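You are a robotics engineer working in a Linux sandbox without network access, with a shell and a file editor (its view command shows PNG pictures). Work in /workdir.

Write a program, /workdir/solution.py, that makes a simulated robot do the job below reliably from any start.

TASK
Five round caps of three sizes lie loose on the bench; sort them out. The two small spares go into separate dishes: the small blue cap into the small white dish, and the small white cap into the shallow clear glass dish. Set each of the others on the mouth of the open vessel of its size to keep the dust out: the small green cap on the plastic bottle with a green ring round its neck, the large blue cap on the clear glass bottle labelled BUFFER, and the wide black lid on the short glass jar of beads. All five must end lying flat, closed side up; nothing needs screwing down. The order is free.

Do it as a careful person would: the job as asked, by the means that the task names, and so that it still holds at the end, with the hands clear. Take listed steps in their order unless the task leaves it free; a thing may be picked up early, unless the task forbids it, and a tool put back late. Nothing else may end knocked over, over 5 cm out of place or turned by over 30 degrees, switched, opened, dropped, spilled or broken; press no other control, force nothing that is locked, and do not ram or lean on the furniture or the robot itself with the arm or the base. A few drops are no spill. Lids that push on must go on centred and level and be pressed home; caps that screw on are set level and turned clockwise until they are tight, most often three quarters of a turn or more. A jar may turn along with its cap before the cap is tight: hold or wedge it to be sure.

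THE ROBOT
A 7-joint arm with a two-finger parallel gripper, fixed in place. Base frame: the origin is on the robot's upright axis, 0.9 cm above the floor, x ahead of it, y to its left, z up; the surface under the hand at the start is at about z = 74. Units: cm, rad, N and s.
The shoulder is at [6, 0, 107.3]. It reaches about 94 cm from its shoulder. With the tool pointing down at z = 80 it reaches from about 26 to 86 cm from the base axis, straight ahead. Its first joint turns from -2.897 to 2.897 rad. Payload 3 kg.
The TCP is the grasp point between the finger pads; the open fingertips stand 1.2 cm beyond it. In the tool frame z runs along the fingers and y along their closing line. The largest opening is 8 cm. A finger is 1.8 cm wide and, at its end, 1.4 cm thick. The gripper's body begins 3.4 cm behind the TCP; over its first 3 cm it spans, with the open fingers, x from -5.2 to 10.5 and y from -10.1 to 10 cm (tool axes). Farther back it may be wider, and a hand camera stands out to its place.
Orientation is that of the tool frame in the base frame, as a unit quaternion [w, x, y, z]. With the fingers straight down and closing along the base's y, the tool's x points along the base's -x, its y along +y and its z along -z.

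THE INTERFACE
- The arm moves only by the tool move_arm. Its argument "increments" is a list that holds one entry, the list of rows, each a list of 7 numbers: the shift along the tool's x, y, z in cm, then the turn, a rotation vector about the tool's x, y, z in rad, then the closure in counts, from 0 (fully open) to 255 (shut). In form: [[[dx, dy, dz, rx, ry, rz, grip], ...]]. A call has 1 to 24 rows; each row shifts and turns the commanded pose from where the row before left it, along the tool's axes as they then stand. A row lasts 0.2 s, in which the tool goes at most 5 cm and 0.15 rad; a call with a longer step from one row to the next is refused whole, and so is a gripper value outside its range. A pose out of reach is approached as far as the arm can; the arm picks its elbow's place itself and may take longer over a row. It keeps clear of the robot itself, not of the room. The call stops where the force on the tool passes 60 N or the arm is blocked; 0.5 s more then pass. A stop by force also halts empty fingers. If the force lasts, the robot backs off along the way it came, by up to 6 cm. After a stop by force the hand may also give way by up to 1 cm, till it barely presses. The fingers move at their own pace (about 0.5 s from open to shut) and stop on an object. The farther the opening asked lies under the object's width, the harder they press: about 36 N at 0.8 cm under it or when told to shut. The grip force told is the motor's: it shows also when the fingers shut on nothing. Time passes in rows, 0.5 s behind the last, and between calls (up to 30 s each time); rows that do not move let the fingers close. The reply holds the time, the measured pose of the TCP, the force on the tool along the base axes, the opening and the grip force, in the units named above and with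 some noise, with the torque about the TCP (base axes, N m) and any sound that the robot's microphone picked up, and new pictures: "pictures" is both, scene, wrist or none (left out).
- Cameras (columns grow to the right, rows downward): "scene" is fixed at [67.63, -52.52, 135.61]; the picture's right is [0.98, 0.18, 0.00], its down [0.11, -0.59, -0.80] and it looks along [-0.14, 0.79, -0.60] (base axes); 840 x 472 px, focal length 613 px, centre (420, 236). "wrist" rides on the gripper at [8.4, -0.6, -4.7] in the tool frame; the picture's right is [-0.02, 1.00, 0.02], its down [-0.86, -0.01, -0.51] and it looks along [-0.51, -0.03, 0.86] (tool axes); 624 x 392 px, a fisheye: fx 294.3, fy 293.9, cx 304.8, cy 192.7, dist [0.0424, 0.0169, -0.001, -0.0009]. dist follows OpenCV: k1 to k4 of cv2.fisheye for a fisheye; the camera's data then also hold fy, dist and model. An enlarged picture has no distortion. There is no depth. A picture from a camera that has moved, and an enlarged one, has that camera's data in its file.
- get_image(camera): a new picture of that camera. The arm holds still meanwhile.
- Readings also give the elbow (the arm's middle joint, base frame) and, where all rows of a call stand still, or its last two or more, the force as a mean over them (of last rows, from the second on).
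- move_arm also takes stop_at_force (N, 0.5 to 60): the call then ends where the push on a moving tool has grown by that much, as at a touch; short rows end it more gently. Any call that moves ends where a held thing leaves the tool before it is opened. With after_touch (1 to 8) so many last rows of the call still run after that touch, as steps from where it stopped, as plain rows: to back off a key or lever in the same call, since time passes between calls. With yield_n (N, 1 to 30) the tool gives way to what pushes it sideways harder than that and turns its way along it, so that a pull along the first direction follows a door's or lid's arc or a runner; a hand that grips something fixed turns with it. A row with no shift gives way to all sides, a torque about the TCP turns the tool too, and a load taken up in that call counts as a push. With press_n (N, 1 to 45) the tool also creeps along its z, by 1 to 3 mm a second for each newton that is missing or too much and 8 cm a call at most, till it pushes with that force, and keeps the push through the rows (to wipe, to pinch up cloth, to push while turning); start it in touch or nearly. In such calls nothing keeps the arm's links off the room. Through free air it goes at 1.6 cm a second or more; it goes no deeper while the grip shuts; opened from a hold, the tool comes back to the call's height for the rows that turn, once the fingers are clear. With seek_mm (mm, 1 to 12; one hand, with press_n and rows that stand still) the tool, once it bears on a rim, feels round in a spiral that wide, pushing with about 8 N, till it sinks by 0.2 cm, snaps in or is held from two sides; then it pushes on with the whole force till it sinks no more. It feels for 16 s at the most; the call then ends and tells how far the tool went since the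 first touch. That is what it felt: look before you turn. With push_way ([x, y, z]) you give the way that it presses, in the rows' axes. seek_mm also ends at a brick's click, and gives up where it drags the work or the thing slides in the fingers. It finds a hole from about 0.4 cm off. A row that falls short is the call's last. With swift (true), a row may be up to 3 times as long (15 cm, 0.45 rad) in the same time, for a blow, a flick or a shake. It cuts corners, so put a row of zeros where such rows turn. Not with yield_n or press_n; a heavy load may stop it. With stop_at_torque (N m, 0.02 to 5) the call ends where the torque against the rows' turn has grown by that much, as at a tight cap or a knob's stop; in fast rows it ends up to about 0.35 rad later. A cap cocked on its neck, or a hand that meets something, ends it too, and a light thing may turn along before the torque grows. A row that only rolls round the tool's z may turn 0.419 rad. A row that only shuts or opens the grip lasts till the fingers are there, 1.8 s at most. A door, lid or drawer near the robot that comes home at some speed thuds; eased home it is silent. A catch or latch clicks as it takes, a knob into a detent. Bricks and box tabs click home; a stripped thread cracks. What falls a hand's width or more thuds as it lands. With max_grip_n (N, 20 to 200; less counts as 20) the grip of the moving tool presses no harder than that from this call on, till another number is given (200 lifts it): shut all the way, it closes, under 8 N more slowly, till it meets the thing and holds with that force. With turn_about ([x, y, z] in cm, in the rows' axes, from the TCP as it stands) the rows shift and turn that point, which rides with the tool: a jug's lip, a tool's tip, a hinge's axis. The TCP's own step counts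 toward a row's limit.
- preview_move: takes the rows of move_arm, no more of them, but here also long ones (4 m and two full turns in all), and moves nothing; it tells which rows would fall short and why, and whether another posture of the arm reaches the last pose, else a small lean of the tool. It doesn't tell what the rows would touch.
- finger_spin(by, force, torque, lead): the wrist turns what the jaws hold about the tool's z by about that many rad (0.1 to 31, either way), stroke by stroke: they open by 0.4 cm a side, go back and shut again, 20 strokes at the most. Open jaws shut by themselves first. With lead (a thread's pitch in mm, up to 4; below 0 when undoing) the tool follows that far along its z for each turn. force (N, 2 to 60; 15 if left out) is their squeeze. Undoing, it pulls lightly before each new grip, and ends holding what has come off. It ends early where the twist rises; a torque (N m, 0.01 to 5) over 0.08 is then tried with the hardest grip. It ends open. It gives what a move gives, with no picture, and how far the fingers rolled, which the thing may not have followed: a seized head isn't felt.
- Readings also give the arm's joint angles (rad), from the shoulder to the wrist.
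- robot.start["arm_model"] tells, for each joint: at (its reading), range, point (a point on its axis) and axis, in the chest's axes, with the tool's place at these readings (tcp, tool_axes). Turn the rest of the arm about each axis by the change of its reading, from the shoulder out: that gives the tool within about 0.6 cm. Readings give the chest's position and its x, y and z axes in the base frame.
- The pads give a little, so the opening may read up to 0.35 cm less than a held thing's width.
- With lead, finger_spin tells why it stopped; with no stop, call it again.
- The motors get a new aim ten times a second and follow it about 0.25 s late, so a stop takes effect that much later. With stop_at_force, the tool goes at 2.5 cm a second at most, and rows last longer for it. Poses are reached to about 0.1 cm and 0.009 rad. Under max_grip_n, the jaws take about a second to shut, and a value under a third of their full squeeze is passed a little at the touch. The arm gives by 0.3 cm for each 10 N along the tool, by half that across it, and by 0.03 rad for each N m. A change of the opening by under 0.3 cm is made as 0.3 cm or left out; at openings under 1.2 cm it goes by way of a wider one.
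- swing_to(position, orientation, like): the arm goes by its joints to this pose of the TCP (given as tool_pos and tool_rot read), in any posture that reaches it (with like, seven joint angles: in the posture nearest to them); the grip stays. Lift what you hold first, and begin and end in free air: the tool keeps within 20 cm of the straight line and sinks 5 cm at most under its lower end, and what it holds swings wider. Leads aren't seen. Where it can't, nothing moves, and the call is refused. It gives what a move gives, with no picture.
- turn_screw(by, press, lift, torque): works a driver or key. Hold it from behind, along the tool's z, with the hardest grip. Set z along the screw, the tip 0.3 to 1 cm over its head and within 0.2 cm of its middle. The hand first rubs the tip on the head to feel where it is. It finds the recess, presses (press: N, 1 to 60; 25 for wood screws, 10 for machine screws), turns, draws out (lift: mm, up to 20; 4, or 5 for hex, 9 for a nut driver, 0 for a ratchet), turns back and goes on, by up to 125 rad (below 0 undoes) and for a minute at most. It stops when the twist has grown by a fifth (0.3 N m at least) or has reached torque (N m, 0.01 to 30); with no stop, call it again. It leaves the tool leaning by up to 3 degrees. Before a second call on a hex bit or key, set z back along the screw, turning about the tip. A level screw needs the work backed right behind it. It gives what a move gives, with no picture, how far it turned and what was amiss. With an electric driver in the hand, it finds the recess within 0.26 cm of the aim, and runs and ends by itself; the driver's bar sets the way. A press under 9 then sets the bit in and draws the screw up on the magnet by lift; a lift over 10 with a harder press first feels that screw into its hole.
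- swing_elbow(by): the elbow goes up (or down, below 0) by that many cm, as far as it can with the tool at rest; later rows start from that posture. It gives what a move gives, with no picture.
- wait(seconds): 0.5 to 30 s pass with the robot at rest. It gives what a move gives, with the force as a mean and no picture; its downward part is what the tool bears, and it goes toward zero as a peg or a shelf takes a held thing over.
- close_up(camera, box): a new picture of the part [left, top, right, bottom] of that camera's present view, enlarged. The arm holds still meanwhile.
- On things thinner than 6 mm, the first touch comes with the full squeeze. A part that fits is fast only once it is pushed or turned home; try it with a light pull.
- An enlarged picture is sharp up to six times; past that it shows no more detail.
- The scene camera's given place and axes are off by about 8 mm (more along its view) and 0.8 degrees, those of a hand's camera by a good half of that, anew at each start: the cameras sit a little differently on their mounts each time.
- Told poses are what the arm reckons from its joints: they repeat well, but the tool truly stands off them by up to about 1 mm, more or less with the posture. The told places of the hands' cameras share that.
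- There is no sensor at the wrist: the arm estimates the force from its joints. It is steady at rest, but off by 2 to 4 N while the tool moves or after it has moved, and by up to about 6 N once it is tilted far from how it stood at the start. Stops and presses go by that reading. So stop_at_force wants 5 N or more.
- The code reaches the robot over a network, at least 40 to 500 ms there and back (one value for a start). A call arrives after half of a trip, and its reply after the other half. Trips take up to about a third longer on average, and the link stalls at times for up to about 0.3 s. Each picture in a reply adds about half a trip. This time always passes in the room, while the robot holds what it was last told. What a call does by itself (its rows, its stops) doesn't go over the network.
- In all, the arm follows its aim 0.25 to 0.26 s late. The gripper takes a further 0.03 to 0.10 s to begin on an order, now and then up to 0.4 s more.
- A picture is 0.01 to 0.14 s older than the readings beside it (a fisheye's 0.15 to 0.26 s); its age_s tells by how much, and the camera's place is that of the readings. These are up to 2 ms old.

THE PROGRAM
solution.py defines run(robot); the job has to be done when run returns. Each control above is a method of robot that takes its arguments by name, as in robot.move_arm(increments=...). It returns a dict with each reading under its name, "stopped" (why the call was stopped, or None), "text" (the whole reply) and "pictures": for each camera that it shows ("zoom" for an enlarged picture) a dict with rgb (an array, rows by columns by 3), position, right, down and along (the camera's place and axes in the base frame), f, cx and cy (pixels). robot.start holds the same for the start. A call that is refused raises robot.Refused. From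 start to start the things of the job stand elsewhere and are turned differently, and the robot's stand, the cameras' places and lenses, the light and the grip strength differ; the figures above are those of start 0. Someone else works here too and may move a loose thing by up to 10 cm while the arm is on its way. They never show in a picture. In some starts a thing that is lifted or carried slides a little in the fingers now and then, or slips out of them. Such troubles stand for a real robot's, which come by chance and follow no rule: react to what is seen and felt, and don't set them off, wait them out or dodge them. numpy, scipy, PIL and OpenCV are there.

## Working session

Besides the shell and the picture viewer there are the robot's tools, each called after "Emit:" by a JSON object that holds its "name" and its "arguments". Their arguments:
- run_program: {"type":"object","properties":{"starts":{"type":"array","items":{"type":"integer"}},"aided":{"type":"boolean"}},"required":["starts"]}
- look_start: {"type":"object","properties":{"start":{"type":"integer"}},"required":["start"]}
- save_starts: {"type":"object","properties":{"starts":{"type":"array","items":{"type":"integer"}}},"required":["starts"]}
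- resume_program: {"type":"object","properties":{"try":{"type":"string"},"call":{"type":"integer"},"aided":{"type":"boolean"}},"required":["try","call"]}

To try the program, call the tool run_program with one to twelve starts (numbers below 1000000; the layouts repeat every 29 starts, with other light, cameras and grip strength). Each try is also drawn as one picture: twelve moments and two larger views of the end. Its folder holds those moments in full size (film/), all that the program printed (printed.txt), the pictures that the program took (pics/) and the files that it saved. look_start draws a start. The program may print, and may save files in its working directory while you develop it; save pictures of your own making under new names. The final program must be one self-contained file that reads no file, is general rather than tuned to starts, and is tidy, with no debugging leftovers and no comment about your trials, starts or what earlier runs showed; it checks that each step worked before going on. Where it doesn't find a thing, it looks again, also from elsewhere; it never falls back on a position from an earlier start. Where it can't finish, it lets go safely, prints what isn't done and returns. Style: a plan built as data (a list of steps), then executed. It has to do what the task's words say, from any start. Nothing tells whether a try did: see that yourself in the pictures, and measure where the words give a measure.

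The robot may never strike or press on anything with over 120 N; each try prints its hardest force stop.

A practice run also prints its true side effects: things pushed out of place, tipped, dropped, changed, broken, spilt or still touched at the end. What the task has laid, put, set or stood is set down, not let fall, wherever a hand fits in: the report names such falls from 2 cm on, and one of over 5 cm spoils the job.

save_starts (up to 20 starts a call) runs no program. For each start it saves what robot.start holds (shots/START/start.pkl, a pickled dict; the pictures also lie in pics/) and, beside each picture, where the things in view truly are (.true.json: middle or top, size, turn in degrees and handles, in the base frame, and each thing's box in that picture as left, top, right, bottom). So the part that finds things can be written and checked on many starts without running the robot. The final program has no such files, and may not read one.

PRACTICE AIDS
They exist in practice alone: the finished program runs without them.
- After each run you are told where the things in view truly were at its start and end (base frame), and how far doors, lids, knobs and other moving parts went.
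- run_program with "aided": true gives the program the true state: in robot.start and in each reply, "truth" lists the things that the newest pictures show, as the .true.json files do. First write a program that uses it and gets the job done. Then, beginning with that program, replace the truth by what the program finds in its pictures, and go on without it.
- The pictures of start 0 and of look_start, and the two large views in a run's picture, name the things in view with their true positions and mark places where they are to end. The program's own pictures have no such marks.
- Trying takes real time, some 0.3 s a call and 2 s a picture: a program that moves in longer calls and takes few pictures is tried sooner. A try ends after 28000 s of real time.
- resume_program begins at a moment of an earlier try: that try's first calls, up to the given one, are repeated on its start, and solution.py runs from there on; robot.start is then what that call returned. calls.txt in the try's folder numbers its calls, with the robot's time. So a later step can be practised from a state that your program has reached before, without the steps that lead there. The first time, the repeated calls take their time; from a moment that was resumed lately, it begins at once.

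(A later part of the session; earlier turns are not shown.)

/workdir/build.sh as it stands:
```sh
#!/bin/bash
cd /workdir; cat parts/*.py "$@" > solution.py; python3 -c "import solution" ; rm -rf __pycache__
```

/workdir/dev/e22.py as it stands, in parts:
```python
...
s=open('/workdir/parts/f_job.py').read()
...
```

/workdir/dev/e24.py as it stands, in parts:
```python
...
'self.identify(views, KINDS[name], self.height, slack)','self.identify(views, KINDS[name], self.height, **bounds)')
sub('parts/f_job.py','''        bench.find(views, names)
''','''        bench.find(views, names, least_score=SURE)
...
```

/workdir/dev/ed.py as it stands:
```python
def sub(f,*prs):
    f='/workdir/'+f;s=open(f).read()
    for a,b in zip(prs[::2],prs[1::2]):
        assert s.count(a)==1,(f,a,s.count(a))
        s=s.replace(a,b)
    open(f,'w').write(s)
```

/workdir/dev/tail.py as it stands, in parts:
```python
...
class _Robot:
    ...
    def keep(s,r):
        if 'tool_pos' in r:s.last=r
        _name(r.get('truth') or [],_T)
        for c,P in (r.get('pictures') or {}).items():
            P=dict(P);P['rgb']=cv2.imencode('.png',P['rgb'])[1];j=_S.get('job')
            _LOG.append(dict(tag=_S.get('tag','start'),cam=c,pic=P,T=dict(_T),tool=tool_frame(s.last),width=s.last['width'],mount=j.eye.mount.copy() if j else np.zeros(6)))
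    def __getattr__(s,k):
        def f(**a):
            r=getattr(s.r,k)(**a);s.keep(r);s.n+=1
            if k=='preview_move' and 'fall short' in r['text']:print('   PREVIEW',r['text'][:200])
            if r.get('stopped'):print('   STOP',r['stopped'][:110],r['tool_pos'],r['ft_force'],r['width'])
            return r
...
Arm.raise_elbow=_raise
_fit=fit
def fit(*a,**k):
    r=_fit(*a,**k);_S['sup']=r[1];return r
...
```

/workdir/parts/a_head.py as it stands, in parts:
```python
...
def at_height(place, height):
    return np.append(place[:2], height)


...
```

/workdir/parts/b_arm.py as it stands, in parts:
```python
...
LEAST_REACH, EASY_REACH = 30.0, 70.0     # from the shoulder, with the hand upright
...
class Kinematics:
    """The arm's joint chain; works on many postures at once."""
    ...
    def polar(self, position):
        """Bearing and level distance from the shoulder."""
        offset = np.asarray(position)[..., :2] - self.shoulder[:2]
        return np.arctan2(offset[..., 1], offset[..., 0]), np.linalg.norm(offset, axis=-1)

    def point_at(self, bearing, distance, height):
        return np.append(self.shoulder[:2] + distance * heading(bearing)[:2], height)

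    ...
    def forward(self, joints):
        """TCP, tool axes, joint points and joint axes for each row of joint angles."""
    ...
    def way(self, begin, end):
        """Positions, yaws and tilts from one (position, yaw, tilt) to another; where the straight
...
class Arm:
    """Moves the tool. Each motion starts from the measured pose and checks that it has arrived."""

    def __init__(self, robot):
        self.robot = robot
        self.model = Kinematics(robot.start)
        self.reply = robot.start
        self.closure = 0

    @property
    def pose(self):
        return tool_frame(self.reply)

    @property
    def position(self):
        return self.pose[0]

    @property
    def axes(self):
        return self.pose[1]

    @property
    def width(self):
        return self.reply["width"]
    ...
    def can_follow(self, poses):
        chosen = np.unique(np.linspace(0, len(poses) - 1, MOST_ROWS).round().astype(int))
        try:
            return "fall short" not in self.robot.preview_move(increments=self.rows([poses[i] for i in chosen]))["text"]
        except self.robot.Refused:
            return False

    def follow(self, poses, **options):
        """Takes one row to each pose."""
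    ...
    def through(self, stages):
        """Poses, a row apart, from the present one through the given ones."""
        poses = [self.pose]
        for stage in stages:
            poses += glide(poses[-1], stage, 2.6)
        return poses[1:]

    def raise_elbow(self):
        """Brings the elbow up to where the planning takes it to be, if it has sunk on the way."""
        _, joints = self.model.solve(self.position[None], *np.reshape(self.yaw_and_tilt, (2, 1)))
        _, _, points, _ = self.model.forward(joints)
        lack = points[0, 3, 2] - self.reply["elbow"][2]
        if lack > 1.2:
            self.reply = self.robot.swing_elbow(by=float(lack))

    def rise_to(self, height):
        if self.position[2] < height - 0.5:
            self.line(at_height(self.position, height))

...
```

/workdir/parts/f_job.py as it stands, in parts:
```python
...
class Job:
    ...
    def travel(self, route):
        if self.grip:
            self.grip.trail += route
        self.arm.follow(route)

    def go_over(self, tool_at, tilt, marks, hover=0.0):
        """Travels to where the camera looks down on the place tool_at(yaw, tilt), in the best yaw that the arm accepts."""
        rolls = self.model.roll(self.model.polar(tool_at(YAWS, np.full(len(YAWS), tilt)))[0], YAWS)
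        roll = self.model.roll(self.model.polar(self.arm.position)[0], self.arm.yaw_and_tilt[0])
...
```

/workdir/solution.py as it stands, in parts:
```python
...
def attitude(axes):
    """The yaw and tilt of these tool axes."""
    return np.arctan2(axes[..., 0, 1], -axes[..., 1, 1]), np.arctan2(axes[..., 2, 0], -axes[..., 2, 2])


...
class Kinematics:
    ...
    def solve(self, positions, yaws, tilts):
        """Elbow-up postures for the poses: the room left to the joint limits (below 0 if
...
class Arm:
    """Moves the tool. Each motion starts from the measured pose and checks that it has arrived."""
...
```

View /workdir/dev/m1.png

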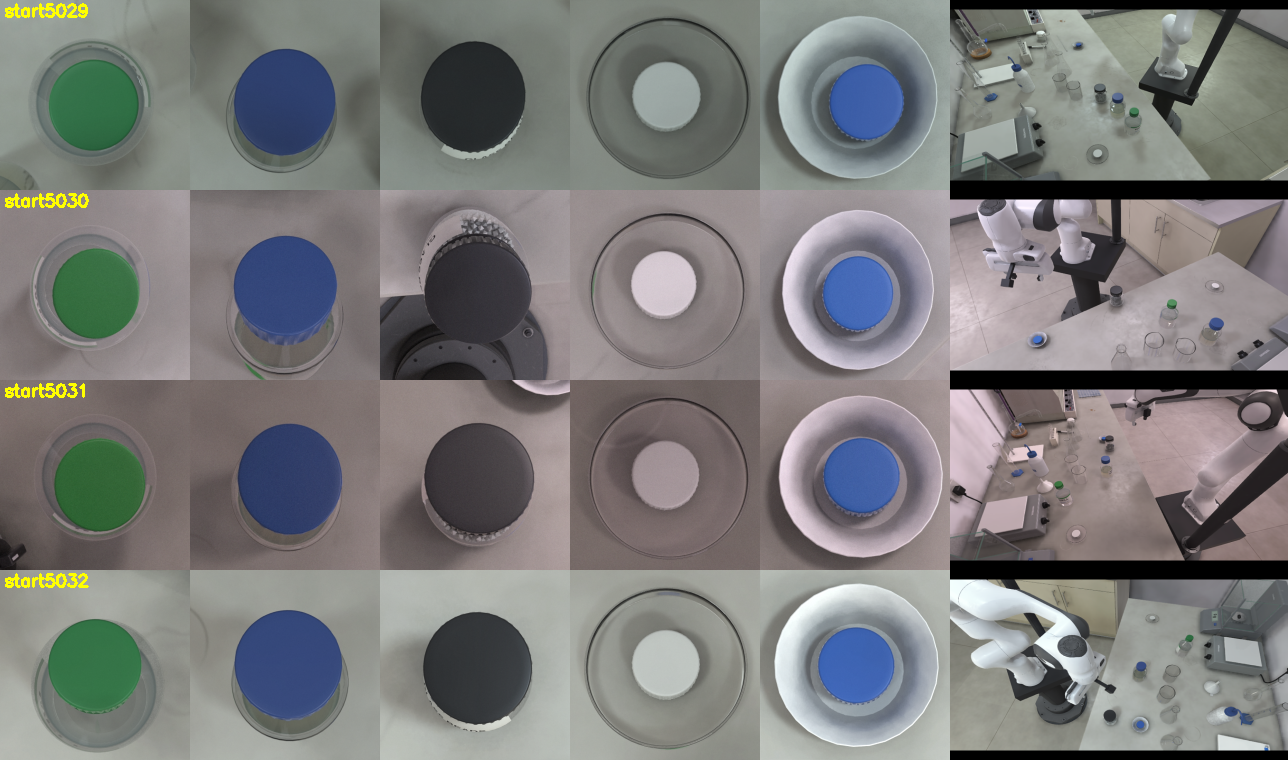

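Emit:
{"name": "run_program", "arguments": {"starts": [5033,5034,5035,5036,5037,5038,5039]}}

```text
start 5033: the program ran to its end; ended at 1912 s after 1467 calls; force stops 0; side effects: none; picture: runs/039_start5033/film.png
truly, at the start (base frame, cm): bottle cap middle [60.4, -4.4, 74.8], turned -59.0 degrees; weighing dish middle [61.5, -30.1, 75.1], turned -137.0 degrees; bottle cap middle [63.1, 27.3, 74.8], turned -115.0 degrees; petri dish middle [52.1, 47.0, 74.7], turned 99.0 degrees; bottle cap middle [56.3, 24.0, 74.8], turned -112.0 degrees; sample bottle middle [83.1, 45.1, 81.4], turned -78.0 degrees; cap middle [63.8, 14.6, 75.3], turned -64.0 degrees; lab bottle middle [73.0, 32.3, 80.4], turned 162.0 degrees; jar lid middle [66.2, 6.3, 74.7], turned -109.0 degrees; bead jar middle [75.0, 5.5, 78.4], turned -170.0 degrees
truly, at the end (base frame, cm): bottle cap middle [61.4, -30.2, 75.2], turned -75.0 degrees; weighing dish middle [61.5, -30.1, 75.1], turned -137.0 degrees; bottle cap middle [52.2, 46.6, 75.2], turned -87.0 degrees; petri dish middle [52.2, 46.7, 74.7], turned 99.0 degrees; bottle cap middle [56.3, 23.5, 74.8], turned -115.0 degrees; sample bottle middle [83.1, 45.1, 81.4], turned -78.0 degrees; cap middle [72.9, 32.3, 86.4], turned -52.0 degrees; lab bottle middle [72.9, 32.3, 80.4], turned 162.0 degrees; jar lid middle [75.1, 5.7, 82.6], turned -49.0 degrees; bead jar middle [75.1, 5.7, 78.4], turned -170.0 degrees
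truly, parts that move: top bench drawer slides from 0 (shut) to 441 (open) mm: 0 at the start, 0 to 0 on the way, 0 at the end; stirrer plate heat dial turns from 270 (shut) to 0 (open) degrees: 270 at the start, 270 to 270 on the way, 270 at the end; stirrer plate stir dial turns from 0 (shut) to 180 (open) degrees: 0 at the start, 0 to 0 on the way, 0 at the end; lab balance tare button slides from 0 (shut) to 2 (open) mm: -0 at the start, -0 to -0 on the way, -0 at the end
Step 'put small green cap' failed: no attitude of the hand reaches there
Step 'put small green cap' failed: no attitude of the hand reaches there
Step 'put small green cap' failed: no attitude of the hand reaches there
Step 'confirm large blue cap' failed: the arm fell short of its aim
Step 'put small green cap' failed: no attitude of the hand reaches there
Step 'put small green cap' failed: no attitude of the hand reaches there
Step 'put small green cap' failed: no attitude of the hand reaches there
Step 'put small green cap' failed: no attitude of the hand reaches there
Step 'confirm large blue cap' failed: the arm fell short of its aim
Step 'put small green cap' failed: no attitude of the hand reaches there
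Step 'put small green cap' failed: no attitude of the hand reaches there
Not done: the small green cap is not on or in the plastic bottle

start 5034: the program ran to its end; ended at 470 s after 322 calls; force stops 0; side effects: none; picture: runs/039_start5034/film.png
truly, at the start (base frame, cm): bottle cap middle [48.0, 29.0, 86.3], turned -46.0 degrees; weighing dish middle [67.1, 12.8, 86.7], turned 128.0 degrees; bottle cap middle [24.3, 62.7, 86.3], turned 14.0 degrees; petri dish middle [1.0, 88.5, 86.2], turned 177.0 degrees; bottle cap middle [31.6, 55.9, 86.3], turned -18.0 degrees; sample bottle middle [9.5, 57.8, 94.0], turned 50.0 degrees; cap middle [31.2, 44.3, 86.9], turned -2.0 degrees; lab bottle middle [55.6, 39.6, 92.8], turned 93.0 degrees; jar lid middle [40.7, 35.3, 86.3], turned 2.0 degrees; bead jar middle [58.4, 23.5, 90.5], turned 41.0 degrees
truly, at the end (base frame, cm): bottle cap middle [67.2, 12.8, 86.8], turned 107.0 degrees; weighing dish middle [67.1, 12.8, 86.7], turned 128.0 degrees; bottle cap middle [1.1, 88.5, 86.8], turned -71.0 degrees; petri dish middle [1.0, 88.6, 86.2], turned 177.0 degrees; bottle cap middle [9.4, 57.7, 102.3], turned 3.0 degrees; sample bottle middle [9.4, 57.7, 94.0], turned 50.0 degrees; cap middle [55.6, 39.6, 99.8], turned -23.0 degrees; lab bottle middle [55.6, 39.6, 92.8], turned 93.0 degrees; jar lid middle [58.5, 23.5, 95.4], turned -23.0 degrees; bead jar middle [58.5, 23.5, 90.5], turned 41.0 degrees
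truly, parts that move: top bench drawer slides from 0 (shut) to 511 (open) mm: 0 at the start, 0 to 0 on the way, 0 at the end; stirrer plate stir dial turns from 0 (shut) to 180 (open) degrees: 0 at the start, 0 to 0 on the way, 0 at the end; left glassware cupboard door turns from 0 (shut) to 108 (open) degrees: 0 at the start, 0 to 0 on the way, 0 at the end; dial turns from 0 (shut) to 355 (open) degrees: 0 at the start, 0 to 0 on the way, 0 at the end; right glassware cupboard door turns from 0 (shut) to 108 (open) degrees: 0 at the start, 0 to 0 on the way, 0 at the end; second bench drawer slides from 0 (shut) to 511 (open) mm: 0 at the start, 0 to 0 on the way, 0 at the end; stirrer plate heat dial turns from 270 (shut) to 0 (open) degrees: 270 at the start, 270 to 270 on the way, 270 at the end; lab balance tare button slides from 0 (shut) to 2 (open) mm: -0 at the start, -0 to -0 on the way, -0 at the end
All five caps are sorted.

start 5035: the program ran to its end; ended at 445 s after 316 calls; force stops 0; side effects: none; picture: runs/039_start5035/film.png
truly, at the start (base frame, cm): bottle cap middle [57.8, 22.6, 85.2], turned -36.0 degrees; weighing dish middle [72.3, 14.5, 85.6], turned -38.0 degrees; bottle cap middle [27.3, 48.8, 85.2], turned 13.0 degrees; petri dish middle [13.9, 61.7, 85.1], turned 40.0 degrees; bottle cap middle [36.3, 47.5, 85.2], turned -86.0 degrees; sample bottle middle [37.1, 71.3, 92.6], turned 141.0 degrees; cap middle [37.3, 37.3, 85.7], turned -28.0 degrees; lab bottle middle [47.7, 46.4, 91.5], turned 155.0 degrees; jar lid middle [45.5, 35.5, 85.1], turned -35.0 degrees; bead jar middle [57.0, 37.0, 89.2], turned -5.0 degrees; lab beaker middle [61.6, 50.1, 89.1], turned -59.0 degrees
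truly, at the end (base frame, cm): bottle cap middle [72.1, 13.9, 85.6], turned -47.0 degrees; weighing dish middle [72.3, 14.4, 85.6], turned -38.0 degrees; bottle cap middle [13.8, 61.7, 85.6], turned 28.0 degrees; petri dish middle [13.9, 61.7, 85.1], turned 40.0 degrees; bottle cap middle [37.1, 71.2, 100.7], turned -76.0 degrees; sample bottle middle [37.1, 71.2, 92.6], turned 141.0 degrees; cap middle [47.8, 46.5, 98.3], turned -32.0 degrees; lab bottle middle [47.8, 46.5, 91.5], turned 155.0 degrees; jar lid middle [57.0, 36.9, 94.0], turned -87.0 degrees; bead jar middle [57.0, 36.9, 89.2], turned -5.0 degrees
truly, parts that move: stirrer plate heat dial turns from 270 (shut) to 0 (open) degrees: 270 at the start, 270 to 270 on the way, 270 at the end; stirrer plate stir dial turns from 0 (shut) to 180 (open) degrees: 0 at the start, 0 to 0 on the way, 0 at the end; dial turns from 0 (shut) to 355 (open) degrees: 0 at the start, 0 to 0 on the way, 0 at the end; lab balance tare button slides from 0 (shut) to 2 (open) mm: -0 at the start, -0 to -0 on the way, -0 at the end
All five caps are sorted.

start 5036: the program ran to its end; ended at 469 s after 324 calls; force stops 0; side effects: none; picture: runs/039_start5036/film.png
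truly, at the start (base frame, cm): bottle cap middle [55.4, 25.5, 84.9], turned -52.0 degrees; weighing dish middle [73.5, 6.0, 85.3], turned 127.0 degrees; bottle cap middle [25.3, 63.3, 84.9], turned -70.0 degrees; petri dish middle [25.1, 81.5, 84.8], turned -57.0 degrees; bottle cap middle [34.6, 55.9, 84.9], turned -27.0 degrees; sample bottle middle [14.6, 64.7, 92.4], turned -72.0 degrees; cap middle [31.3, 44.8, 85.5], turned -22.0 degrees; lab bottle middle [45.0, 74.8, 91.2], turned 166.0 degrees; jar lid middle [44.6, 42.0, 84.9], turned 8.0 degrees; bead jar middle [51.6, 51.0, 89.0], turned -33.0 degrees
truly, at the end (base frame, cm): bottle cap middle [73.9, 6.2, 85.4], turned -58.0 degrees; weighing dish middle [73.5, 6.0, 85.3], turned 127.0 degrees; bottle cap middle [25.1, 81.5, 85.4], turned -65.0 degrees; petri dish middle [25.1, 81.5, 84.8], turned -57.0 degrees; bottle cap middle [14.6, 64.7, 100.5], turned -6.0 degrees; sample bottle middle [14.6, 64.7, 92.4], turned -72.0 degrees; cap middle [45.0, 74.8, 98.1], turned -121.0 degrees; lab bottle middle [45.0, 74.8, 91.2], turned 166.0 degrees; jar lid middle [51.7, 50.9, 93.8], turned 23.0 degrees; bead jar middle [51.7, 50.9, 89.0], turned -33.0 degrees
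truly, parts that move: top bench drawer slides from 0 (shut) to 499 (open) mm: 0 at the start, 0 to 0 on the way, 0 at the end; stirrer plate stir dial turns from 0 (shut) to 180 (open) degrees: 0 at the start, 0 to 0 on the way, 0 at the end; stirrer plate heat dial turns from 270 (shut) to 0 (open) degrees: 270 at the start, 270 to 270 on the way, 270 at the end; dial turns from 0 (shut) to 355 (open) degrees: 0 at the start, 0 to 0 on the way, 0 at the end; lab balance tare button slides from 0 (shut) to 2 (open) mm: -0 at the start, -0 to -0 on the way, -0 at the end
All five caps are sorted.

start 5037: the program ran to its end; ended at 469 s after 317 calls; force stops 0; side effects: none; picture: runs/039_start5037/film.png
truly, at the start (base frame, cm): bottle cap middle [52.8, 35.7, 75.6], turned -45.0 degrees; weighing dish middle [75.7, 17.8, 75.9], turned 42.0 degrees; bottle cap middle [21.8, 56.7, 75.6], turned -102.0 degrees; petri dish middle [16.5, 74.6, 75.5], turned -84.0 degrees; bottle cap middle [32.8, 48.9, 75.6], turned -94.0 degrees; sample bottle middle [37.5, 78.8, 82.2], turned -103.0 degrees; cap middle [44.4, 44.7, 76.0], turned -66.0 degrees; lab bottle middle [38.3, 58.4, 81.1], turned 127.0 degrees; jar lid middle [38.9, 39.6, 75.5], turned -45.0 degrees; bead jar middle [60.7, 37.7, 79.1], turned -36.0 degrees
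truly, at the end (base frame, cm): bottle cap middle [75.6, 17.8, 76.0], turned -2.0 degrees; weighing dish middle [75.7, 17.8, 75.9], turned 42.0 degrees; bottle cap middle [16.5, 74.7, 76.0], turned -93.0 degrees; petri dish middle [16.6, 74.8, 75.5], turned -84.0 degrees; bottle cap middle [37.4, 78.8, 89.3], turned -79.0 degrees; sample bottle middle [37.4, 78.8, 82.2], turned -103.0 degrees; cap middle [38.3, 58.4, 87.2], turned -54.0 degrees; lab bottle middle [38.3, 58.4, 81.1], turned 127.0 degrees; jar lid middle [60.7, 37.8, 83.4], turned -54.0 degrees; bead jar middle [60.7, 37.8, 79.2], turned -36.0 degrees; conical flask middle [69.2, 43.1, 82.1], turned -31.0 degrees
truly, parts that move: top bench drawer slides from 0 (shut) to 440 (open) mm: 0 at the start, 0 to 0 on the way, 0 at the end; stirrer plate heat dial turns from 270 (shut) to 0 (open) degrees: 270 at the start, 270 to 270 on the way, 270 at the end; stirrer plate stir dial turns from 0 (shut) to 180 (open) degrees: 0 at the start, 0 to 0 on the way, 0 at the end; dial turns from 0 (shut) to 355 (open) degrees: 0 at the start, 0 to 0 on the way, 0 at the end; lab balance tare button slides from 0 (shut) to 2 (open) mm: -0 at the start, -0 to -0 on the way, -0 at the end; lab balance side door slides from 0 (shut) to 100 (open) mm: 0 at the start, 0 to 0 on the way, 0 at the end
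All five caps are sorted.

start 5038: the program ran to its end; ended at 542 s after 402 calls; force stops 0; side effects: none; picture: runs/039_start5038/film.png
truly, at the start (base frame, cm): bottle cap middle [56.3, 29.9, 74.7], turned -93.0 degrees; weighing dish middle [64.2, 5.9, 75.0], turned -136.0 degrees; bottle cap middle [28.1, 53.6, 74.7], turned -20.0 degrees; petri dish middle [9.5, 79.8, 74.6], turned -36.0 degrees; bottle cap middle [38.7, 53.0, 74.7], turned -71.0 degrees; sample bottle middle [32.2, 75.9, 81.2], turned 36.0 degrees; cap middle [37.9, 38.3, 75.1], turned -86.0 degrees; lab bottle middle [48.5, 55.0, 80.2], turned -76.0 degrees; jar lid middle [46.7, 42.9, 74.6], turned -10.0 degrees; bead jar middle [64.8, 28.6, 78.2], turned 113.0 degrees
truly, at the end (base frame, cm): bottle cap middle [64.0, 6.0, 75.0], turned -116.0 degrees; weighing dish middle [64.4, 6.0, 75.0], turned -136.0 degrees; bottle cap middle [9.9, 79.8, 75.0], turned 19.0 degrees; petri dish middle [9.7, 79.9, 74.6], turned -36.0 degrees; bottle cap middle [32.2, 75.8, 88.4], turned -43.0 degrees; sample bottle middle [32.2, 75.8, 81.2], turned 36.0 degrees; cap middle [48.5, 55.0, 86.2], turned -83.0 degrees; lab bottle middle [48.5, 55.0, 80.2], turned -76.0 degrees; jar lid middle [64.8, 28.7, 82.4], turned -40.0 degrees; bead jar middle [64.8, 28.7, 78.2], turned 113.0 degrees; stirring rod middle [84.3, 13.1, 74.2], turned -49.0 degrees; conical flask middle [84.7, 25.2, 80.9], turned -72.0 degrees
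truly, parts that move: top bench drawer slides from 0 (shut) to 438 (open) mm: 0 at the start, 0 to 0 on the way, 0 at the end; stirrer plate heat dial turns from 270 (shut) to 0 (open) degrees: 270 at the start, 270 to 270 on the way, 270 at the end; stirrer plate stir dial turns from 0 (shut) to 180 (open) degrees: 0 at the start, 0 to 0 on the way, 0 at the end; dial turns from 0 (shut) to 355 (open) degrees: 0 at the start, 0 to 0 on the way, 0 at the end; lab balance tare button slides from 0 (shut) to 2 (open) mm: -0 at the start, -0 to -0 on the way, -0 at the end; lab balance side door slides from 0 (shut) to 100 (open) mm: 0 at the start, 0 to 0 on the way, 0 at the end
All five caps are sorted.

start 5039: the program ran to its end; ended at 449 s after 317 calls; force stops 0; side effects: none; picture: runs/039_start5039/film.png
truly, at the start (base frame, cm): bottle cap middle [48.0, 28.4, 77.0], turned -65.0 degrees; weighing dish middle [62.9, 17.6, 77.3], turned -72.0 degrees; bottle cap middle [18.1, 57.9, 77.0], turned -55.0 degrees; petri dish middle [6.2, 70.8, 76.9], turned -144.0 degrees; bottle cap middle [27.0, 54.3, 77.0], turned -11.0 degrees; sample bottle middle [23.5, 77.8, 83.7], turned -138.0 degrees; cap middle [33.8, 42.7, 77.4], turned -59.0 degrees; lab bottle middle [44.8, 75.1, 82.7], turned -168.0 degrees; jar lid middle [49.3, 38.2, 76.9], turned -45.0 degrees; bead jar middle [54.9, 50.4, 80.6], turned 61.0 degrees
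truly, at the end (base frame, cm): bottle cap middle [62.9, 17.6, 77.3], turned -77.0 degrees; weighing dish middle [62.9, 17.6, 77.3], turned -72.0 degrees; bottle cap middle [6.3, 70.9, 77.3], turned -43.0 degrees; petri dish middle [6.2, 70.9, 76.9], turned -144.0 degrees; bottle cap middle [23.6, 77.8, 91.1], turned -1.0 degrees; sample bottle middle [23.6, 77.8, 83.7], turned -138.0 degrees; cap middle [44.8, 75.1, 88.9], turned 1.0 degrees; lab bottle middle [44.8, 75.1, 82.7], turned -168.0 degrees; jar lid middle [54.9, 50.4, 84.9], turned 120.0 degrees; bead jar middle [54.9, 50.4, 80.6], turned 62.0 degrees; conical flask middle [66.0, 41.9, 82.8], turned -84.0 degrees
truly, parts that move: top bench drawer slides from 0 (shut) to 452 (open) mm: 0 at the start, 0 to 0 on the way, 0 at the end; stirrer plate heat dial turns from 270 (shut) to 0 (open) degrees: 270 at the start, 270 to 270 on the way, 270 at the end; stirrer plate stir dial turns from 0 (shut) to 180 (open) degrees: 0 at the start, 0 to 0 on the way, 0 at the end; dial turns from 0 (shut) to 355 (open) degrees: 0 at the start, 0 to 0 on the way, 0 at the end; lab balance tare button slides from 0 (shut) to 2 (open) mm: -0 at the start, -0 to -0 on the way, -0 at the end
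All five caps are sorted.
```

```bash
cd /workdir && cp solution.py dev/old/solution_v8.py && cat > dev/tail_one.py <<'E'

MOST_ROUNDS=1
_cf=Arm.can_follow
def _can(s,poses):
    r=_cf(s,poses)
    if not r:
        P=np.array([p for p,_ in poses]);y,t=attitude(np.array([a for _,a in poses]));room,j=s.model.solve(P,y,t)
        print('   CANT from',s.position,np.array(s.reply['joint angles']),'end',P[-1],'yaw %.2f tilt %.2f'%(y[-1],t[-1]),j[-1],'n',len(P),'\n      room',room[::2],'\n      z',P[::2,2])
    return r
Arm.can_follow=_can
E
sed -i "s/r\['text'\]\[:200\]/r['text'][:500]/" dev/tail.py; ./build.sh dev/tail.py dev/tail_one.py; grep -n swing_elbow runs/039_start5033/calls.txt | head -30
```

```text
90:90 128.3 s swing_elbow
109:109 157.7 s swing_elbow
136:136 195.9 s swing_elbow
159:159 225.8 s swing_elbow
185:185 261.2 s swing_elbow
204:204 290.0 s swing_elbow
230:230 320.5 s swing_elbow
249:249 348.4 s swing_elbow
275:275 380.0 s swing_elbow
416:416 545.3 s swing_elbow
559:559 728.1 s swing_elbow
699:699 907.9 s swing_elbow
842:842 1092.7 s swing_elbow
985:985 1277.8 s swing_elbow
1128:1128 1462.6 s swing_elbow
1268:1268 1642.6 s swing_elbow
1411:1411 1825.9 s swing_elbow
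```

Emit:
{"name": "run_program", "arguments": {"starts": [5033]}}

```text
start 5033: the program ran to its end; ended at 457 s after 330 calls; force stops 0; side effects: none; picture: runs/040_start5033/film.png
truly, at the start (base frame, cm): bottle cap middle [60.4, -4.4, 74.8], turned -59.0 degrees; weighing dish middle [61.5, -30.1, 75.1], turned -137.0 degrees; bottle cap middle [63.1, 27.3, 74.8], turned -115.0 degrees; petri dish middle [52.1, 47.0, 74.7], turned 99.0 degrees; bottle cap middle [56.3, 24.0, 74.8], turned -112.0 degrees; sample bottle middle [83.1, 45.1, 81.4], turned -78.0 degrees; cap middle [63.8, 14.6, 75.3], turned -64.0 degrees; lab bottle middle [73.0, 32.3, 80.4], turned 162.0 degrees; jar lid middle [66.2, 6.3, 74.7], turned -109.0 degrees; bead jar middle [75.0, 5.5, 78.4], turned -170.0 degrees
truly, at the end (base frame, cm): bottle cap middle [61.5, -30.1, 75.2], turned -77.0 degrees; weighing dish middle [61.5, -30.1, 75.1], turned -137.0 degrees; bottle cap middle [52.2, 46.7, 75.2], turned -87.0 degrees; petri dish middle [52.2, 46.8, 74.7], turned 99.0 degrees; bottle cap middle [83.1, 45.0, 88.6], turned -85.0 degrees; sample bottle middle [83.1, 45.0, 81.4], turned -78.0 degrees; cap middle [73.0, 32.4, 86.4], turned -52.0 degrees; lab bottle middle [73.0, 32.4, 80.4], turned 162.0 degrees; jar lid middle [75.2, 5.6, 82.6], turned -49.0 degrees; bead jar middle [75.2, 5.6, 78.4], turned -170.0 degrees
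truly, parts that move: top bench drawer slides from 0 (shut) to 441 (open) mm: 0 at the start, 0 to 0 on the way, 0 at the end; stirrer plate heat dial turns from 270 (shut) to 0 (open) degrees: 270 at the start, 270 to 270 on the way, 270 at the end; stirrer plate stir dial turns from 0 (shut) to 180 (open) degrees: 0 at the start, 0 to 0 on the way, 0 at the end; lab balance tare button slides from 0 (shut) to 2 (open) mm: -0 at the start, -0 to -0 on the way, -0 at the end; lab balance side door slides from 0 (shut) to 100 (open) mm: 0 at the start, 0 to 0 on the way, 0 at the end
All five caps are sorted.
```

```bash
cd /workdir && grep -E "elbow|PREVIEW|CANT|room|      z|go_over|approach" runs/040_start5033/out.txt | cut -c1-420
```

```text
   approach bite 0.55 tilt 20 mark 1.64 None shift [0. 0. 0.] cpu 3
   elbow lack 2.1 forearm off 3.6 11.1 RAISED [ 20.35  -4.36 136.3 ] [ 17.6  -14.42 134.2 ] [19.21, -8.62, 135.92] [ 0.03 -0.01 -0.01] None [ 2.24 -0.28 -2.49  2.1   0.21  0.92  1.17] [-0.32  0.22  0.04  2.1   0.41  0.96  1.04]
   go_over roll 1.38 tilt 20 mark 1.64
   elbow lack 2.2 forearm off 4.5 8.2 RAISED [ 26.71 -17.18 125.81] [ 20.59 -24.19 123.59] [23.99, -20.4, 125.3] [ 0.01 -0.03  0.06] None [ 2.2  -0.74 -2.82  1.72  0.14  0.85  1.09] [-0.71  0.71  0.06  1.71  0.38  0.88  0.95]
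   go_over roll 1.29 tilt 20 mark 1.52
   approach bite 1.40 tilt 20 mark 1.50 None shift [0. 0. 0.] cpu 3
   PREVIEW would fall short: row 23, 24 (row 23: joint 1, 7 at its end (1 is at the shoulder); short by 1.9 cm and 0.017 rad; another posture of the arm reaches the last pose)
   CANT from [ 59.57 -35.97  95.12] [ 1.87 -0.6  -2.43  1.71 -0.05  1.07  1.28] end [63.1  27.16 75.77] yaw 1.52 tilt 0.35 [0.3  0.73 0.13 1.92 0.6  0.4  1.47] n 31 
      room [1.04 1.01 0.98 0.94 0.91 0.87 0.82 0.78 0.72 0.67 0.61 0.54 0.43 0.49 0.55 0.61] 
      z [95.18 95.18 95.18 95.18 95.18 95.18 95.18 95.18 95.18 95.18 95.18 95.18 92.41 86.86 81.32 75.77]
   PREVIEW would fall short: row 23, 24 (row 23: joint 1, 7 at its end (1 is at the shoulder); short by 5.6 cm and 0.017 rad; another posture of the arm reaches the last pose)
   CANT from [ 59.57 -35.97  95.12] [ 1.87 -0.6  -2.43  1.71 -0.05  1.07  1.28] end [63.09 27.16 75.77] yaw 1.47 tilt 0.35 [0.3  0.73 0.14 1.93 0.61 0.38 1.51] n 31 
      room [1.04 1.01 0.97 0.93 0.89 0.85 0.8  0.75 0.69 0.63 0.57 0.49 0.38 0.44 0.51 0.56] 
      z [95.18 95.18 95.18 95.18 95.18 95.18 95.18 95.18 95.18 95.18 95.18 95.18 92.41 86.86 81.32 75.77]
   elbow lack 7.3 forearm off 6.6 16.8 RAISED [ 18.41   8.13 136.38] [ 29.22  -7.31 129.1 ] [22.91, 1.51, 135.19] [-0.01  0.03  0.05] None [ 2.83 -0.35 -2.24  2.14 -0.87  0.75 -1.59] [ 0.61  0.22 -0.06  2.18 -0.49  0.59 -1.83]
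   go_over roll -2.25 tilt 20 mark 1.50
   PREVIEW would fall short: row 18, 19 (row 18: joint 1, 2 at its end (1 is at the shoulder); short by 3.2 cm and 0.0 rad; another posture of the arm reaches the last pose)
   CANT from [62.97 27.42 77.81] [ 2.68 -1.11 -2.1   1.9  -1.65  1.   -1.32] end [51.9  47.02 76.11] yaw 0.00 tilt 0.35 [ 0.93  0.76 -0.14  1.88 -0.56  0.31 -1.78] n 19 
      room [0.91 0.97 0.97 0.93 0.92 0.88 0.88 0.88 0.91 0.88] 
      z [79.9  84.09 86.18 82.18 82.18 79.18 79.18 79.18 80.09 76.11]
   PREVIEW would fall short: row 17, 18, 19 (row 17: joint 1, 2 at its end (1 is at the shoulder); short by 1.0 cm and 0.017 rad; another posture of the arm reaches the last pose)
   CANT from [62.97 27.42 77.81] [ 2.68 -1.11 -2.1   1.9  -1.65  1.   -1.32] end [51.9  47.03 76.11] yaw -0.05 tilt 0.35 [ 0.93  0.76 -0.14  1.87 -0.57  0.33 -1.73] n 19 
      room [0.91 0.97 0.97 0.94 0.94 0.89 0.9  0.91 0.94 0.91] 
      z [79.9  84.09 86.18 82.18 82.18 79.18 79.18 79.18 80.09 76.11]
   PREVIEW would fall short: row 18, 19 (row 18: joint 1, 2 at its end (1 is at the shoulder); short by 1.1 cm and 0.0 rad; another posture of the arm reaches the last pose)
   CANT from [62.97 27.42 77.81] [ 2.68 -1.11 -2.1   1.9  -1.65  1.   -1.32] end [51.9  47.01 76.11] yaw 0.05 tilt 0.35 [ 0.93  0.76 -0.15  1.89 -0.55  0.28 -1.84] n 19 
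      room [0.91 0.97 0.97 0.92 0.91 0.86 0.86 0.86 0.88 0.85] 
      z [79.9  84.09 86.18 82.18 82.18 79.18 79.18 79.18 80.09 76.11]
   PREVIEW would fall short: row 17, 18, 19 (row 17: joint 1, 2 at its end (1 is at the shoulder); short by 2.0 cm and 0.017 rad; another posture of the arm reaches the last pose)
   CANT from [62.97 27.42 77.81] [ 2.68 -1.11 -2.1   1.9  -1.65  1.   -1.32] end [51.9  47.04 76.11] yaw -0.10 tilt 0.35 [ 0.93  0.77 -0.14  1.86 -0.57  0.36 -1.67] n 19 
      room [0.91 0.97 0.97 0.94 0.95 0.9  0.92 0.94 0.98 0.94] 
      z [79.9  84.09 86.18 82.18 82.18 79.18 79.18 79.18 80.09 76.11]
   elbow lack 20.5 forearm off 5.8 22.3 RAISED [ 20.27  19.5  129.24] [ 38.61  -1.09 108.7 ] [38.61, -1.09, 108.7] [-0.01 -0.02 -0.02] None [ 2.86 -1.47 -1.78  2.02 -1.93  1.37 -1.45] [ 0.99  0.58 -0.15  2.09 -0.63  0.28 -1.78]
   go_over roll -2.39 tilt 20 mark 1.64
   approach bite 1.40 tilt 20 mark 1.47 None shift [0. 0. 0.] cpu 3
   elbow lack 22.4 forearm off 8.7 27.0 RAISED [ 20.08   4.07 136.47] [ 30.2  -20.81 114.1 ] [21.59, -1.11, 136.0] [0.04 0.04 0.05] None [ 2.72 -0.28 -2.43  2.13 -0.73  0.82 -1.37] [ 0.31  0.21 -0.05  2.16 -0.49  0.72 -1.53]
   go_over roll -1.95 tilt 20 mark 1.47
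   elbow lack 8.4 forearm off 11.8 22.9 RAISED [ 26.75   1.79 132.45] [ 26.89 -18.7  124.01] [27.3, -6.81, 131.12] [ 0.06 -0.06 -0.02] None [ 2.64 -0.52 -2.61  2.11 -0.78  0.3  -2.56] [ 0.09  0.44 -0.01  2.16 -0.04  0.2  -3.07]
   go_over roll -3.11 tilt 20 mark 1.60
   approach bite 1.40 tilt 20 mark 1.62 None shift [0. 0. 0.] cpu 3
   elbow lack 1.5 forearm off 5.5 9.4 RAISED [ 15.37   2.64 138.47] [ 17.99  -6.08 137.01] [16.9, -2.2, 138.01] [0.02 0.06 0.02] None [ 2.17 -0.17 -1.92  2.43 -0.69  0.4  -2.26] [ 0.31  0.05 -0.04  2.46 -0.35  0.32 -2.5 ]
   go_over roll -2.81 tilt 20 mark 1.62
   elbow lack 6.8 forearm off 8.7 17.9 RAISED [ 25.19  10.49 131.54] [ 33.19  -5.2  124.7 ] [31.21, -1.21, 128.01] [ 0.01  0.04 -0.02] None [ 2.85 -0.7  -2.28  1.86 -1.04  0.68 -2.15] [ 0.52  0.48 -0.04  1.93 -0.23  0.41 -2.61]
   go_over roll -2.82 tilt 20 mark 1.64
   approach bite 1.40 tilt 30 mark 1.64 None shift [0. 0. 0.] cpu 2
   elbow lack 2.9 forearm off 3.3 11.3 RAISED [ 12.58   3.35 139.1 ] [ 19.12  -7.69 136.22] [14.5, 0.02, 138.81] [0.01 0.1  0.11] None [ 1.87 -0.13 -1.38  2.52 -1.18  0.43 -1.52] [ 0.57 -0.03 -0.09  2.54 -1.04  0.33 -1.61]
   go_over roll -2.53 tilt 30 mark 1.64
   elbow lack -0.0 forearm off 0.9 1.3
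   go_over roll -2.97 tilt 30 mark 1.64
```

View /workdir/runs/039_start5033/film.png

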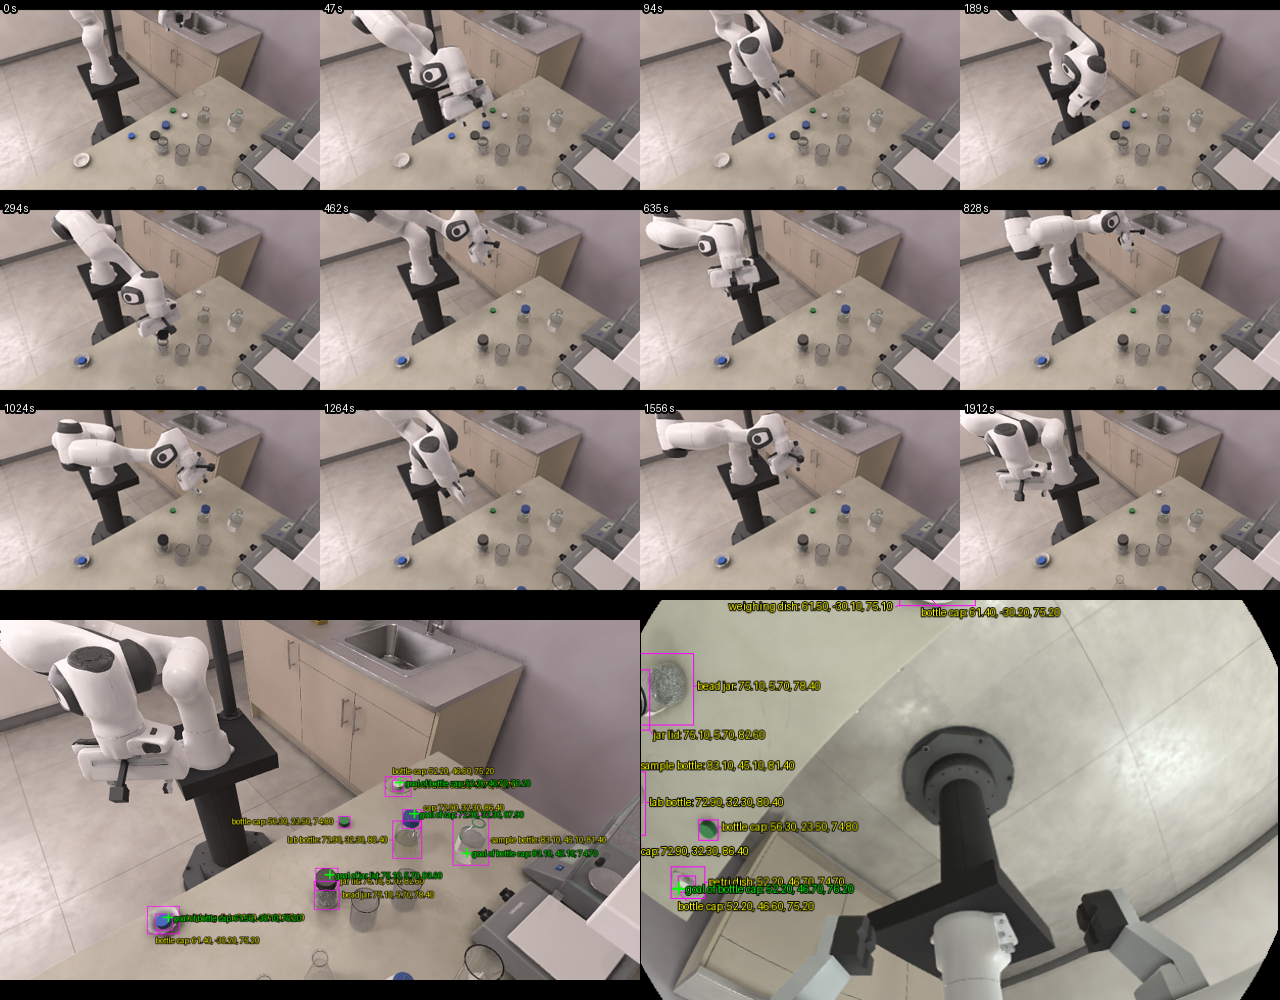

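```bash
cd /workdir && python3 - <<'E'
import sys;sys.path.insert(0,'dev')
from ed import sub
sub('parts/b_arm.py','''    def raise_elbow(self):
        """Brings the elbow up to where the planning takes it to be, if it has sunk on the way."""
        _, joints = self.model.solve(self.position[None], *np.reshape(self.yaw_and_tilt, (2, 1)))
        _, _, points, _ = self.model.forward(joints)
''','''    def postures_at(self, places):
        """As Kinematics.solve, with the hand in its present attitude."""
        return self.model.solve(places, *(np.full(len(places), angle) for angle in self.yaw_and_tilt))

    def raise_elbow(self):
        """Brings the elbow up to where the planning takes it to be, if it has sunk on the way."""
        _, joints = self.postures_at(self.position[None])
        _, _, points, _ = self.model.forward(joints)
''','''    def rise_to(self, height):''','''    def unwind(self, height):
        """Turns the upper arm back, at that height and where it stands upright so that the hand hardly swings."""
        (position, axes), bearing = self.pose, self.model.polar(self.position)[0]
        places = np.array([self.model.point_at(bearing, reach, height) for reach in np.arange(LEAST_REACH, EASY_REACH)])
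        room, joints = self.postures_at(places)
        best = np.argmin(np.abs(joints[:, 1] - 0.1) + (room < 0.1))
        over = (at_height(position, height), axes)
        way_there = self.through([over, (places[best], axes)])
        if self.can_follow(way_there):
            self.follow(way_there)
            with suppress(self.robot.Refused):
                self.raise_elbow()
                self.reply = self.robot.swing_to(position=places[best].tolist(), orientation=self.reply["tool_rot"],
                                                 like=joints[best].tolist())
            self.follow(self.through([over, (position, axes)]))

    def rise_to(self, height):''','''    @property
    def yaw_and_tilt(self):''','''    @property
    def wound_up(self):
        """The upper arm may turn round its own axis as it passes the upright, which costs reach."""
        return abs(self.reply["joint angles"][2]) > 1.2

    @property
    def yaw_and_tilt(self):''')
sub('parts/f_job.py','''        self.arm.follow(route)

''','''        self.arm.follow(route)
        if self.arm.wound_up and not self.grip:
            self.arm.unwind(self.bench.travel_height + 7)

''')
sub('dev/tail.py','''_fit=fit
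''','''_uw=Arm.unwind
def _unw(s,h):
    q=np.array(s.reply['joint angles']);t=s.reply['clock'];_uw(s,h);print('   UNWIND',_S.get('tag'),s.position,q,np.array(s.reply['joint angles']),'%.0f s'%(s.reply['clock']-t))
Arm.unwind=_unw
_fit=fit
''','''            r=getattr(s.r,k)(**a);s.keep(r);s.n+=1
''','''            o=s.last
            try:r=getattr(s.r,k)(**a)
            except s.Refused as e:print('   REFUSED',k,str(e)[:200]);raise
            s.keep(r);s.n+=1
            if k=='swing_to':
                P=_S['job'].model.forward(np.linspace(o['joint angles'],r['joint angles'],20))[0];P=P-P[0]
                print('   SWING',np.array(o['joint angles']),np.array(r['joint angles']),'dev',P.min(0),P.max(0),'%.1f s'%(r['clock']-o['clock']))
''')
E
./build.sh dev/tail.py dev/tail_one.py
```

```text
(no output)
```

Emit:
{"name": "run_program", "arguments": {"starts": [5033,5062]}}

```text
start 5033: the program ran to its end; ended at 452 s after 322 calls; force stops 0; side effects: none; picture: runs/041_start5033/film.png
truly, at the start (base frame, cm): bottle cap middle [60.4, -4.4, 74.8], turned -59.0 degrees; weighing dish middle [61.5, -30.1, 75.1], turned -137.0 degrees; bottle cap middle [63.1, 27.3, 74.8], turned -115.0 degrees; petri dish middle [52.1, 47.0, 74.7], turned 99.0 degrees; bottle cap middle [56.3, 24.0, 74.8], turned -112.0 degrees; sample bottle middle [83.1, 45.1, 81.4], turned -78.0 degrees; cap middle [63.8, 14.6, 75.3], turned -64.0 degrees; lab bottle middle [73.0, 32.3, 80.4], turned 162.0 degrees; jar lid middle [66.2, 6.3, 74.7], turned -109.0 degrees; bead jar middle [75.0, 5.5, 78.4], turned -170.0 degrees
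truly, at the end (base frame, cm): bottle cap middle [61.5, -30.1, 75.2], turned -59.0 degrees; weighing dish middle [61.5, -30.1, 75.1], turned -137.0 degrees; bottle cap middle [52.1, 47.0, 75.2], turned -85.0 degrees; petri dish middle [52.1, 47.0, 74.7], turned 99.0 degrees; bottle cap middle [83.1, 45.1, 88.6], turned -84.0 degrees; sample bottle middle [83.1, 45.1, 81.4], turned -78.0 degrees; cap middle [73.0, 32.2, 86.4], turned -52.0 degrees; lab bottle middle [73.0, 32.2, 80.4], turned 163.0 degrees; jar lid middle [75.1, 5.6, 82.6], turned -49.0 degrees; bead jar middle [75.1, 5.6, 78.4], turned -170.0 degrees
truly, parts that move: top bench drawer slides from 0 (shut) to 441 (open) mm: 0 at the start, 0 to 0 on the way, 0 at the end; stirrer plate heat dial turns from 270 (shut) to 0 (open) degrees: 270 at the start, 270 to 270 on the way, 270 at the end; stirrer plate stir dial turns from 0 (shut) to 180 (open) degrees: 0 at the start, 0 to 0 on the way, 0 at the end; dial turns from 0 (shut) to 355 (open) degrees: 0 at the start, 0 to 0 on the way, 0 at the end; lab balance tare button slides from 0 (shut) to 2 (open) mm: -0 at the start, -0 to -0 on the way, -0 at the end; lab balance side door slides from 0 (shut) to 100 (open) mm: 0 at the start, 0 to 0 on the way, 0 at the end
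All five caps are sorted.

start 5062: the program ran to its end; ended at 415 s after 317 calls; force stops 0; side effects: none; picture: runs/041_start5062/film.png
truly, at the start (base frame, cm): bottle cap middle [60.4, -4.3, 74.8], turned -59.0 degrees; weighing dish middle [61.5, -30.1, 75.1], turned -137.0 degrees; bottle cap middle [63.1, 27.3, 74.8], turned -115.0 degrees; petri dish middle [52.1, 47.0, 74.7], turned 99.0 degrees; bottle cap middle [56.3, 24.0, 74.8], turned -112.0 degrees; sample bottle middle [83.1, 45.1, 81.4], turned -78.0 degrees; cap middle [63.8, 14.6, 75.3], turned -64.0 degrees; lab bottle middle [73.0, 32.4, 80.4], turned 162.0 degrees; jar lid middle [66.2, 6.3, 74.7], turned -109.0 degrees; bead jar middle [75.0, 5.6, 78.4], turned -170.0 degrees
truly, at the end (base frame, cm): bottle cap middle [61.6, -30.7, 75.2], turned -68.0 degrees; weighing dish middle [61.6, -30.2, 75.1], turned -137.0 degrees; bottle cap middle [52.1, 47.0, 75.2], turned -67.0 degrees; petri dish middle [52.2, 47.0, 74.7], turned 99.0 degrees; bottle cap middle [83.0, 45.1, 88.6], turned -85.0 degrees; sample bottle middle [83.0, 45.1, 81.4], turned -78.0 degrees; cap middle [73.0, 32.4, 86.4], turned -52.0 degrees; lab bottle middle [73.0, 32.4, 80.4], turned 163.0 degrees; jar lid middle [75.0, 5.5, 82.6], turned -49.0 degrees; bead jar middle [75.0, 5.5, 78.4], turned -170.0 degrees
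truly, parts that move: top bench drawer slides from 0 (shut) to 441 (open) mm: 0 at the start, 0 to 0 on the way, 0 at the end; stirrer plate heat dial turns from 270 (shut) to 0 (open) degrees: 270 at the start, 270 to 270 on the way, 270 at the end; stirrer plate stir dial turns from 0 (shut) to 180 (open) degrees: 0 at the start, 0 to 0 on the way, 0 at the end; dial turns from 0 (shut) to 355 (open) degrees: 0 at the start, 0 to 0 on the way, 0 at the end; lab balance tare button slides from 0 (shut) to 2 (open) mm: -0 at the start, -0 to -0 on the way, -0 at the end; lab balance side door slides from 0 (shut) to 100 (open) mm: 0 at the start, 0 to 0 on the way, 0 at the end
All five caps are sorted.
```

```bash
cd /workdir && for r in runs/041_*; do echo $r; grep -E "elbow|PREVIEW|UNWIND|SWING|REFUSED" $r/out.txt | cut -c1-220; done
```

```text
runs/041_start5033
   elbow lack 6.3 forearm off 11.3 15.0 RAISED [ 13.46   8.38 137.96] [ 27.21  -4.7  131.7 ] [20.5, 2.1, 136.5] [-0.02  0.01 -0.05] None [ 2.76 -0.3  -2.02  2.27 -1.23  0.13 -2.17] [ 0.84  0.1   0.    2.4   0.01 -0.06 -3
   SWING [ 2.76 -0.3  -2.02  2.27 -1.23  0.13 -2.17] [ 0.81  0.1   0.04  2.4   0.07 -0.06 -3.2 ] dev [-0.57 -0.06  0.  ] [ 0.21  1.4  10.52] 4.2 s
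   UNWIND survey  [ 52.57  52.22 101.05] [ 2.86 -0.83 -1.9   1.93 -1.54  0.55 -2.18] [ 0.82  0.34  0.02  2.08  0.01  0.02 -3.15] 9 s
   elbow lack 0.1 forearm off 0.8 2.5
   elbow lack 0.6 forearm off 2.2 5.3
   elbow lack 0.0 forearm off 0.3 0.9
   elbow lack -0.1 forearm off 0.2 0.4
   elbow lack 0.1 forearm off 0.7 1.4
   elbow lack 0.9 forearm off 5.5 7.8
   elbow lack 0.0 forearm off 1.1 1.5
   elbow lack 1.3 forearm off 5.1 8.5 RAISED [ 25.12  10.48 131.6 ] [ 28.99   3.1  130.3 ] [27.3, 6.28, 131.19] [-0.02 -0.01 -0.01] None [ 0.17  0.5   0.32  1.91 -0.55  0.47 -2.41] [ 0.52  0.48 -0.04  1.93 -0.23  0.41 -2
   elbow lack 0.0 forearm off 0.2 0.3
   elbow lack 1.6 forearm off 4.7 8.0 RAISED [ 30.65  15.49 122.08] [ 34.31   9.51 120.5 ] [32.71, 12.1, 121.6] [ 0.02 -0.01  0.05] None [ 0.35  0.87  0.26  1.31 -0.53  0.52 -2.63] [ 0.57  0.85 -0.03  1.33 -0.16  0.47 -2
runs/041_start5062
   elbow lack 0.1 forearm off 0.8 2.6
   elbow lack 0.9 forearm off 2.5 5.9
   elbow lack 0.0 forearm off 0.4 1.1
   elbow lack -0.0 forearm off 0.4 0.6
   elbow lack 0.1 forearm off 0.6 1.4
   elbow lack 0.8 forearm off 5.5 7.9
   elbow lack 0.0 forearm off 1.1 1.6
   elbow lack 1.4 forearm off 5.1 8.6 RAISED [ 25.19  10.48 131.57] [ 29.11   3.01 130.19] [27.5, 6.3, 131.1] [ 0.02  0.09 -0.04] None [ 0.17  0.51  0.32  1.91 -0.56  0.46 -2.41] [ 0.52  0.48 -0.04  1.93 -0.23  0.41 -2.6
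   elbow lack -0.0 forearm off 0.0 0.2
   elbow lack 1.5 forearm off 4.3 7.6 RAISED [ 30.63  15.79 121.82] [ 34.19  10.21 120.29] [32.6, 12.81, 121.41] [ 0.03 -0.03 -0.01] None [ 0.38  0.88  0.24  1.28 -0.55  0.54 -2.57] [ 0.58  0.86 -0.04  1.3  -0.2   0.48 -
```

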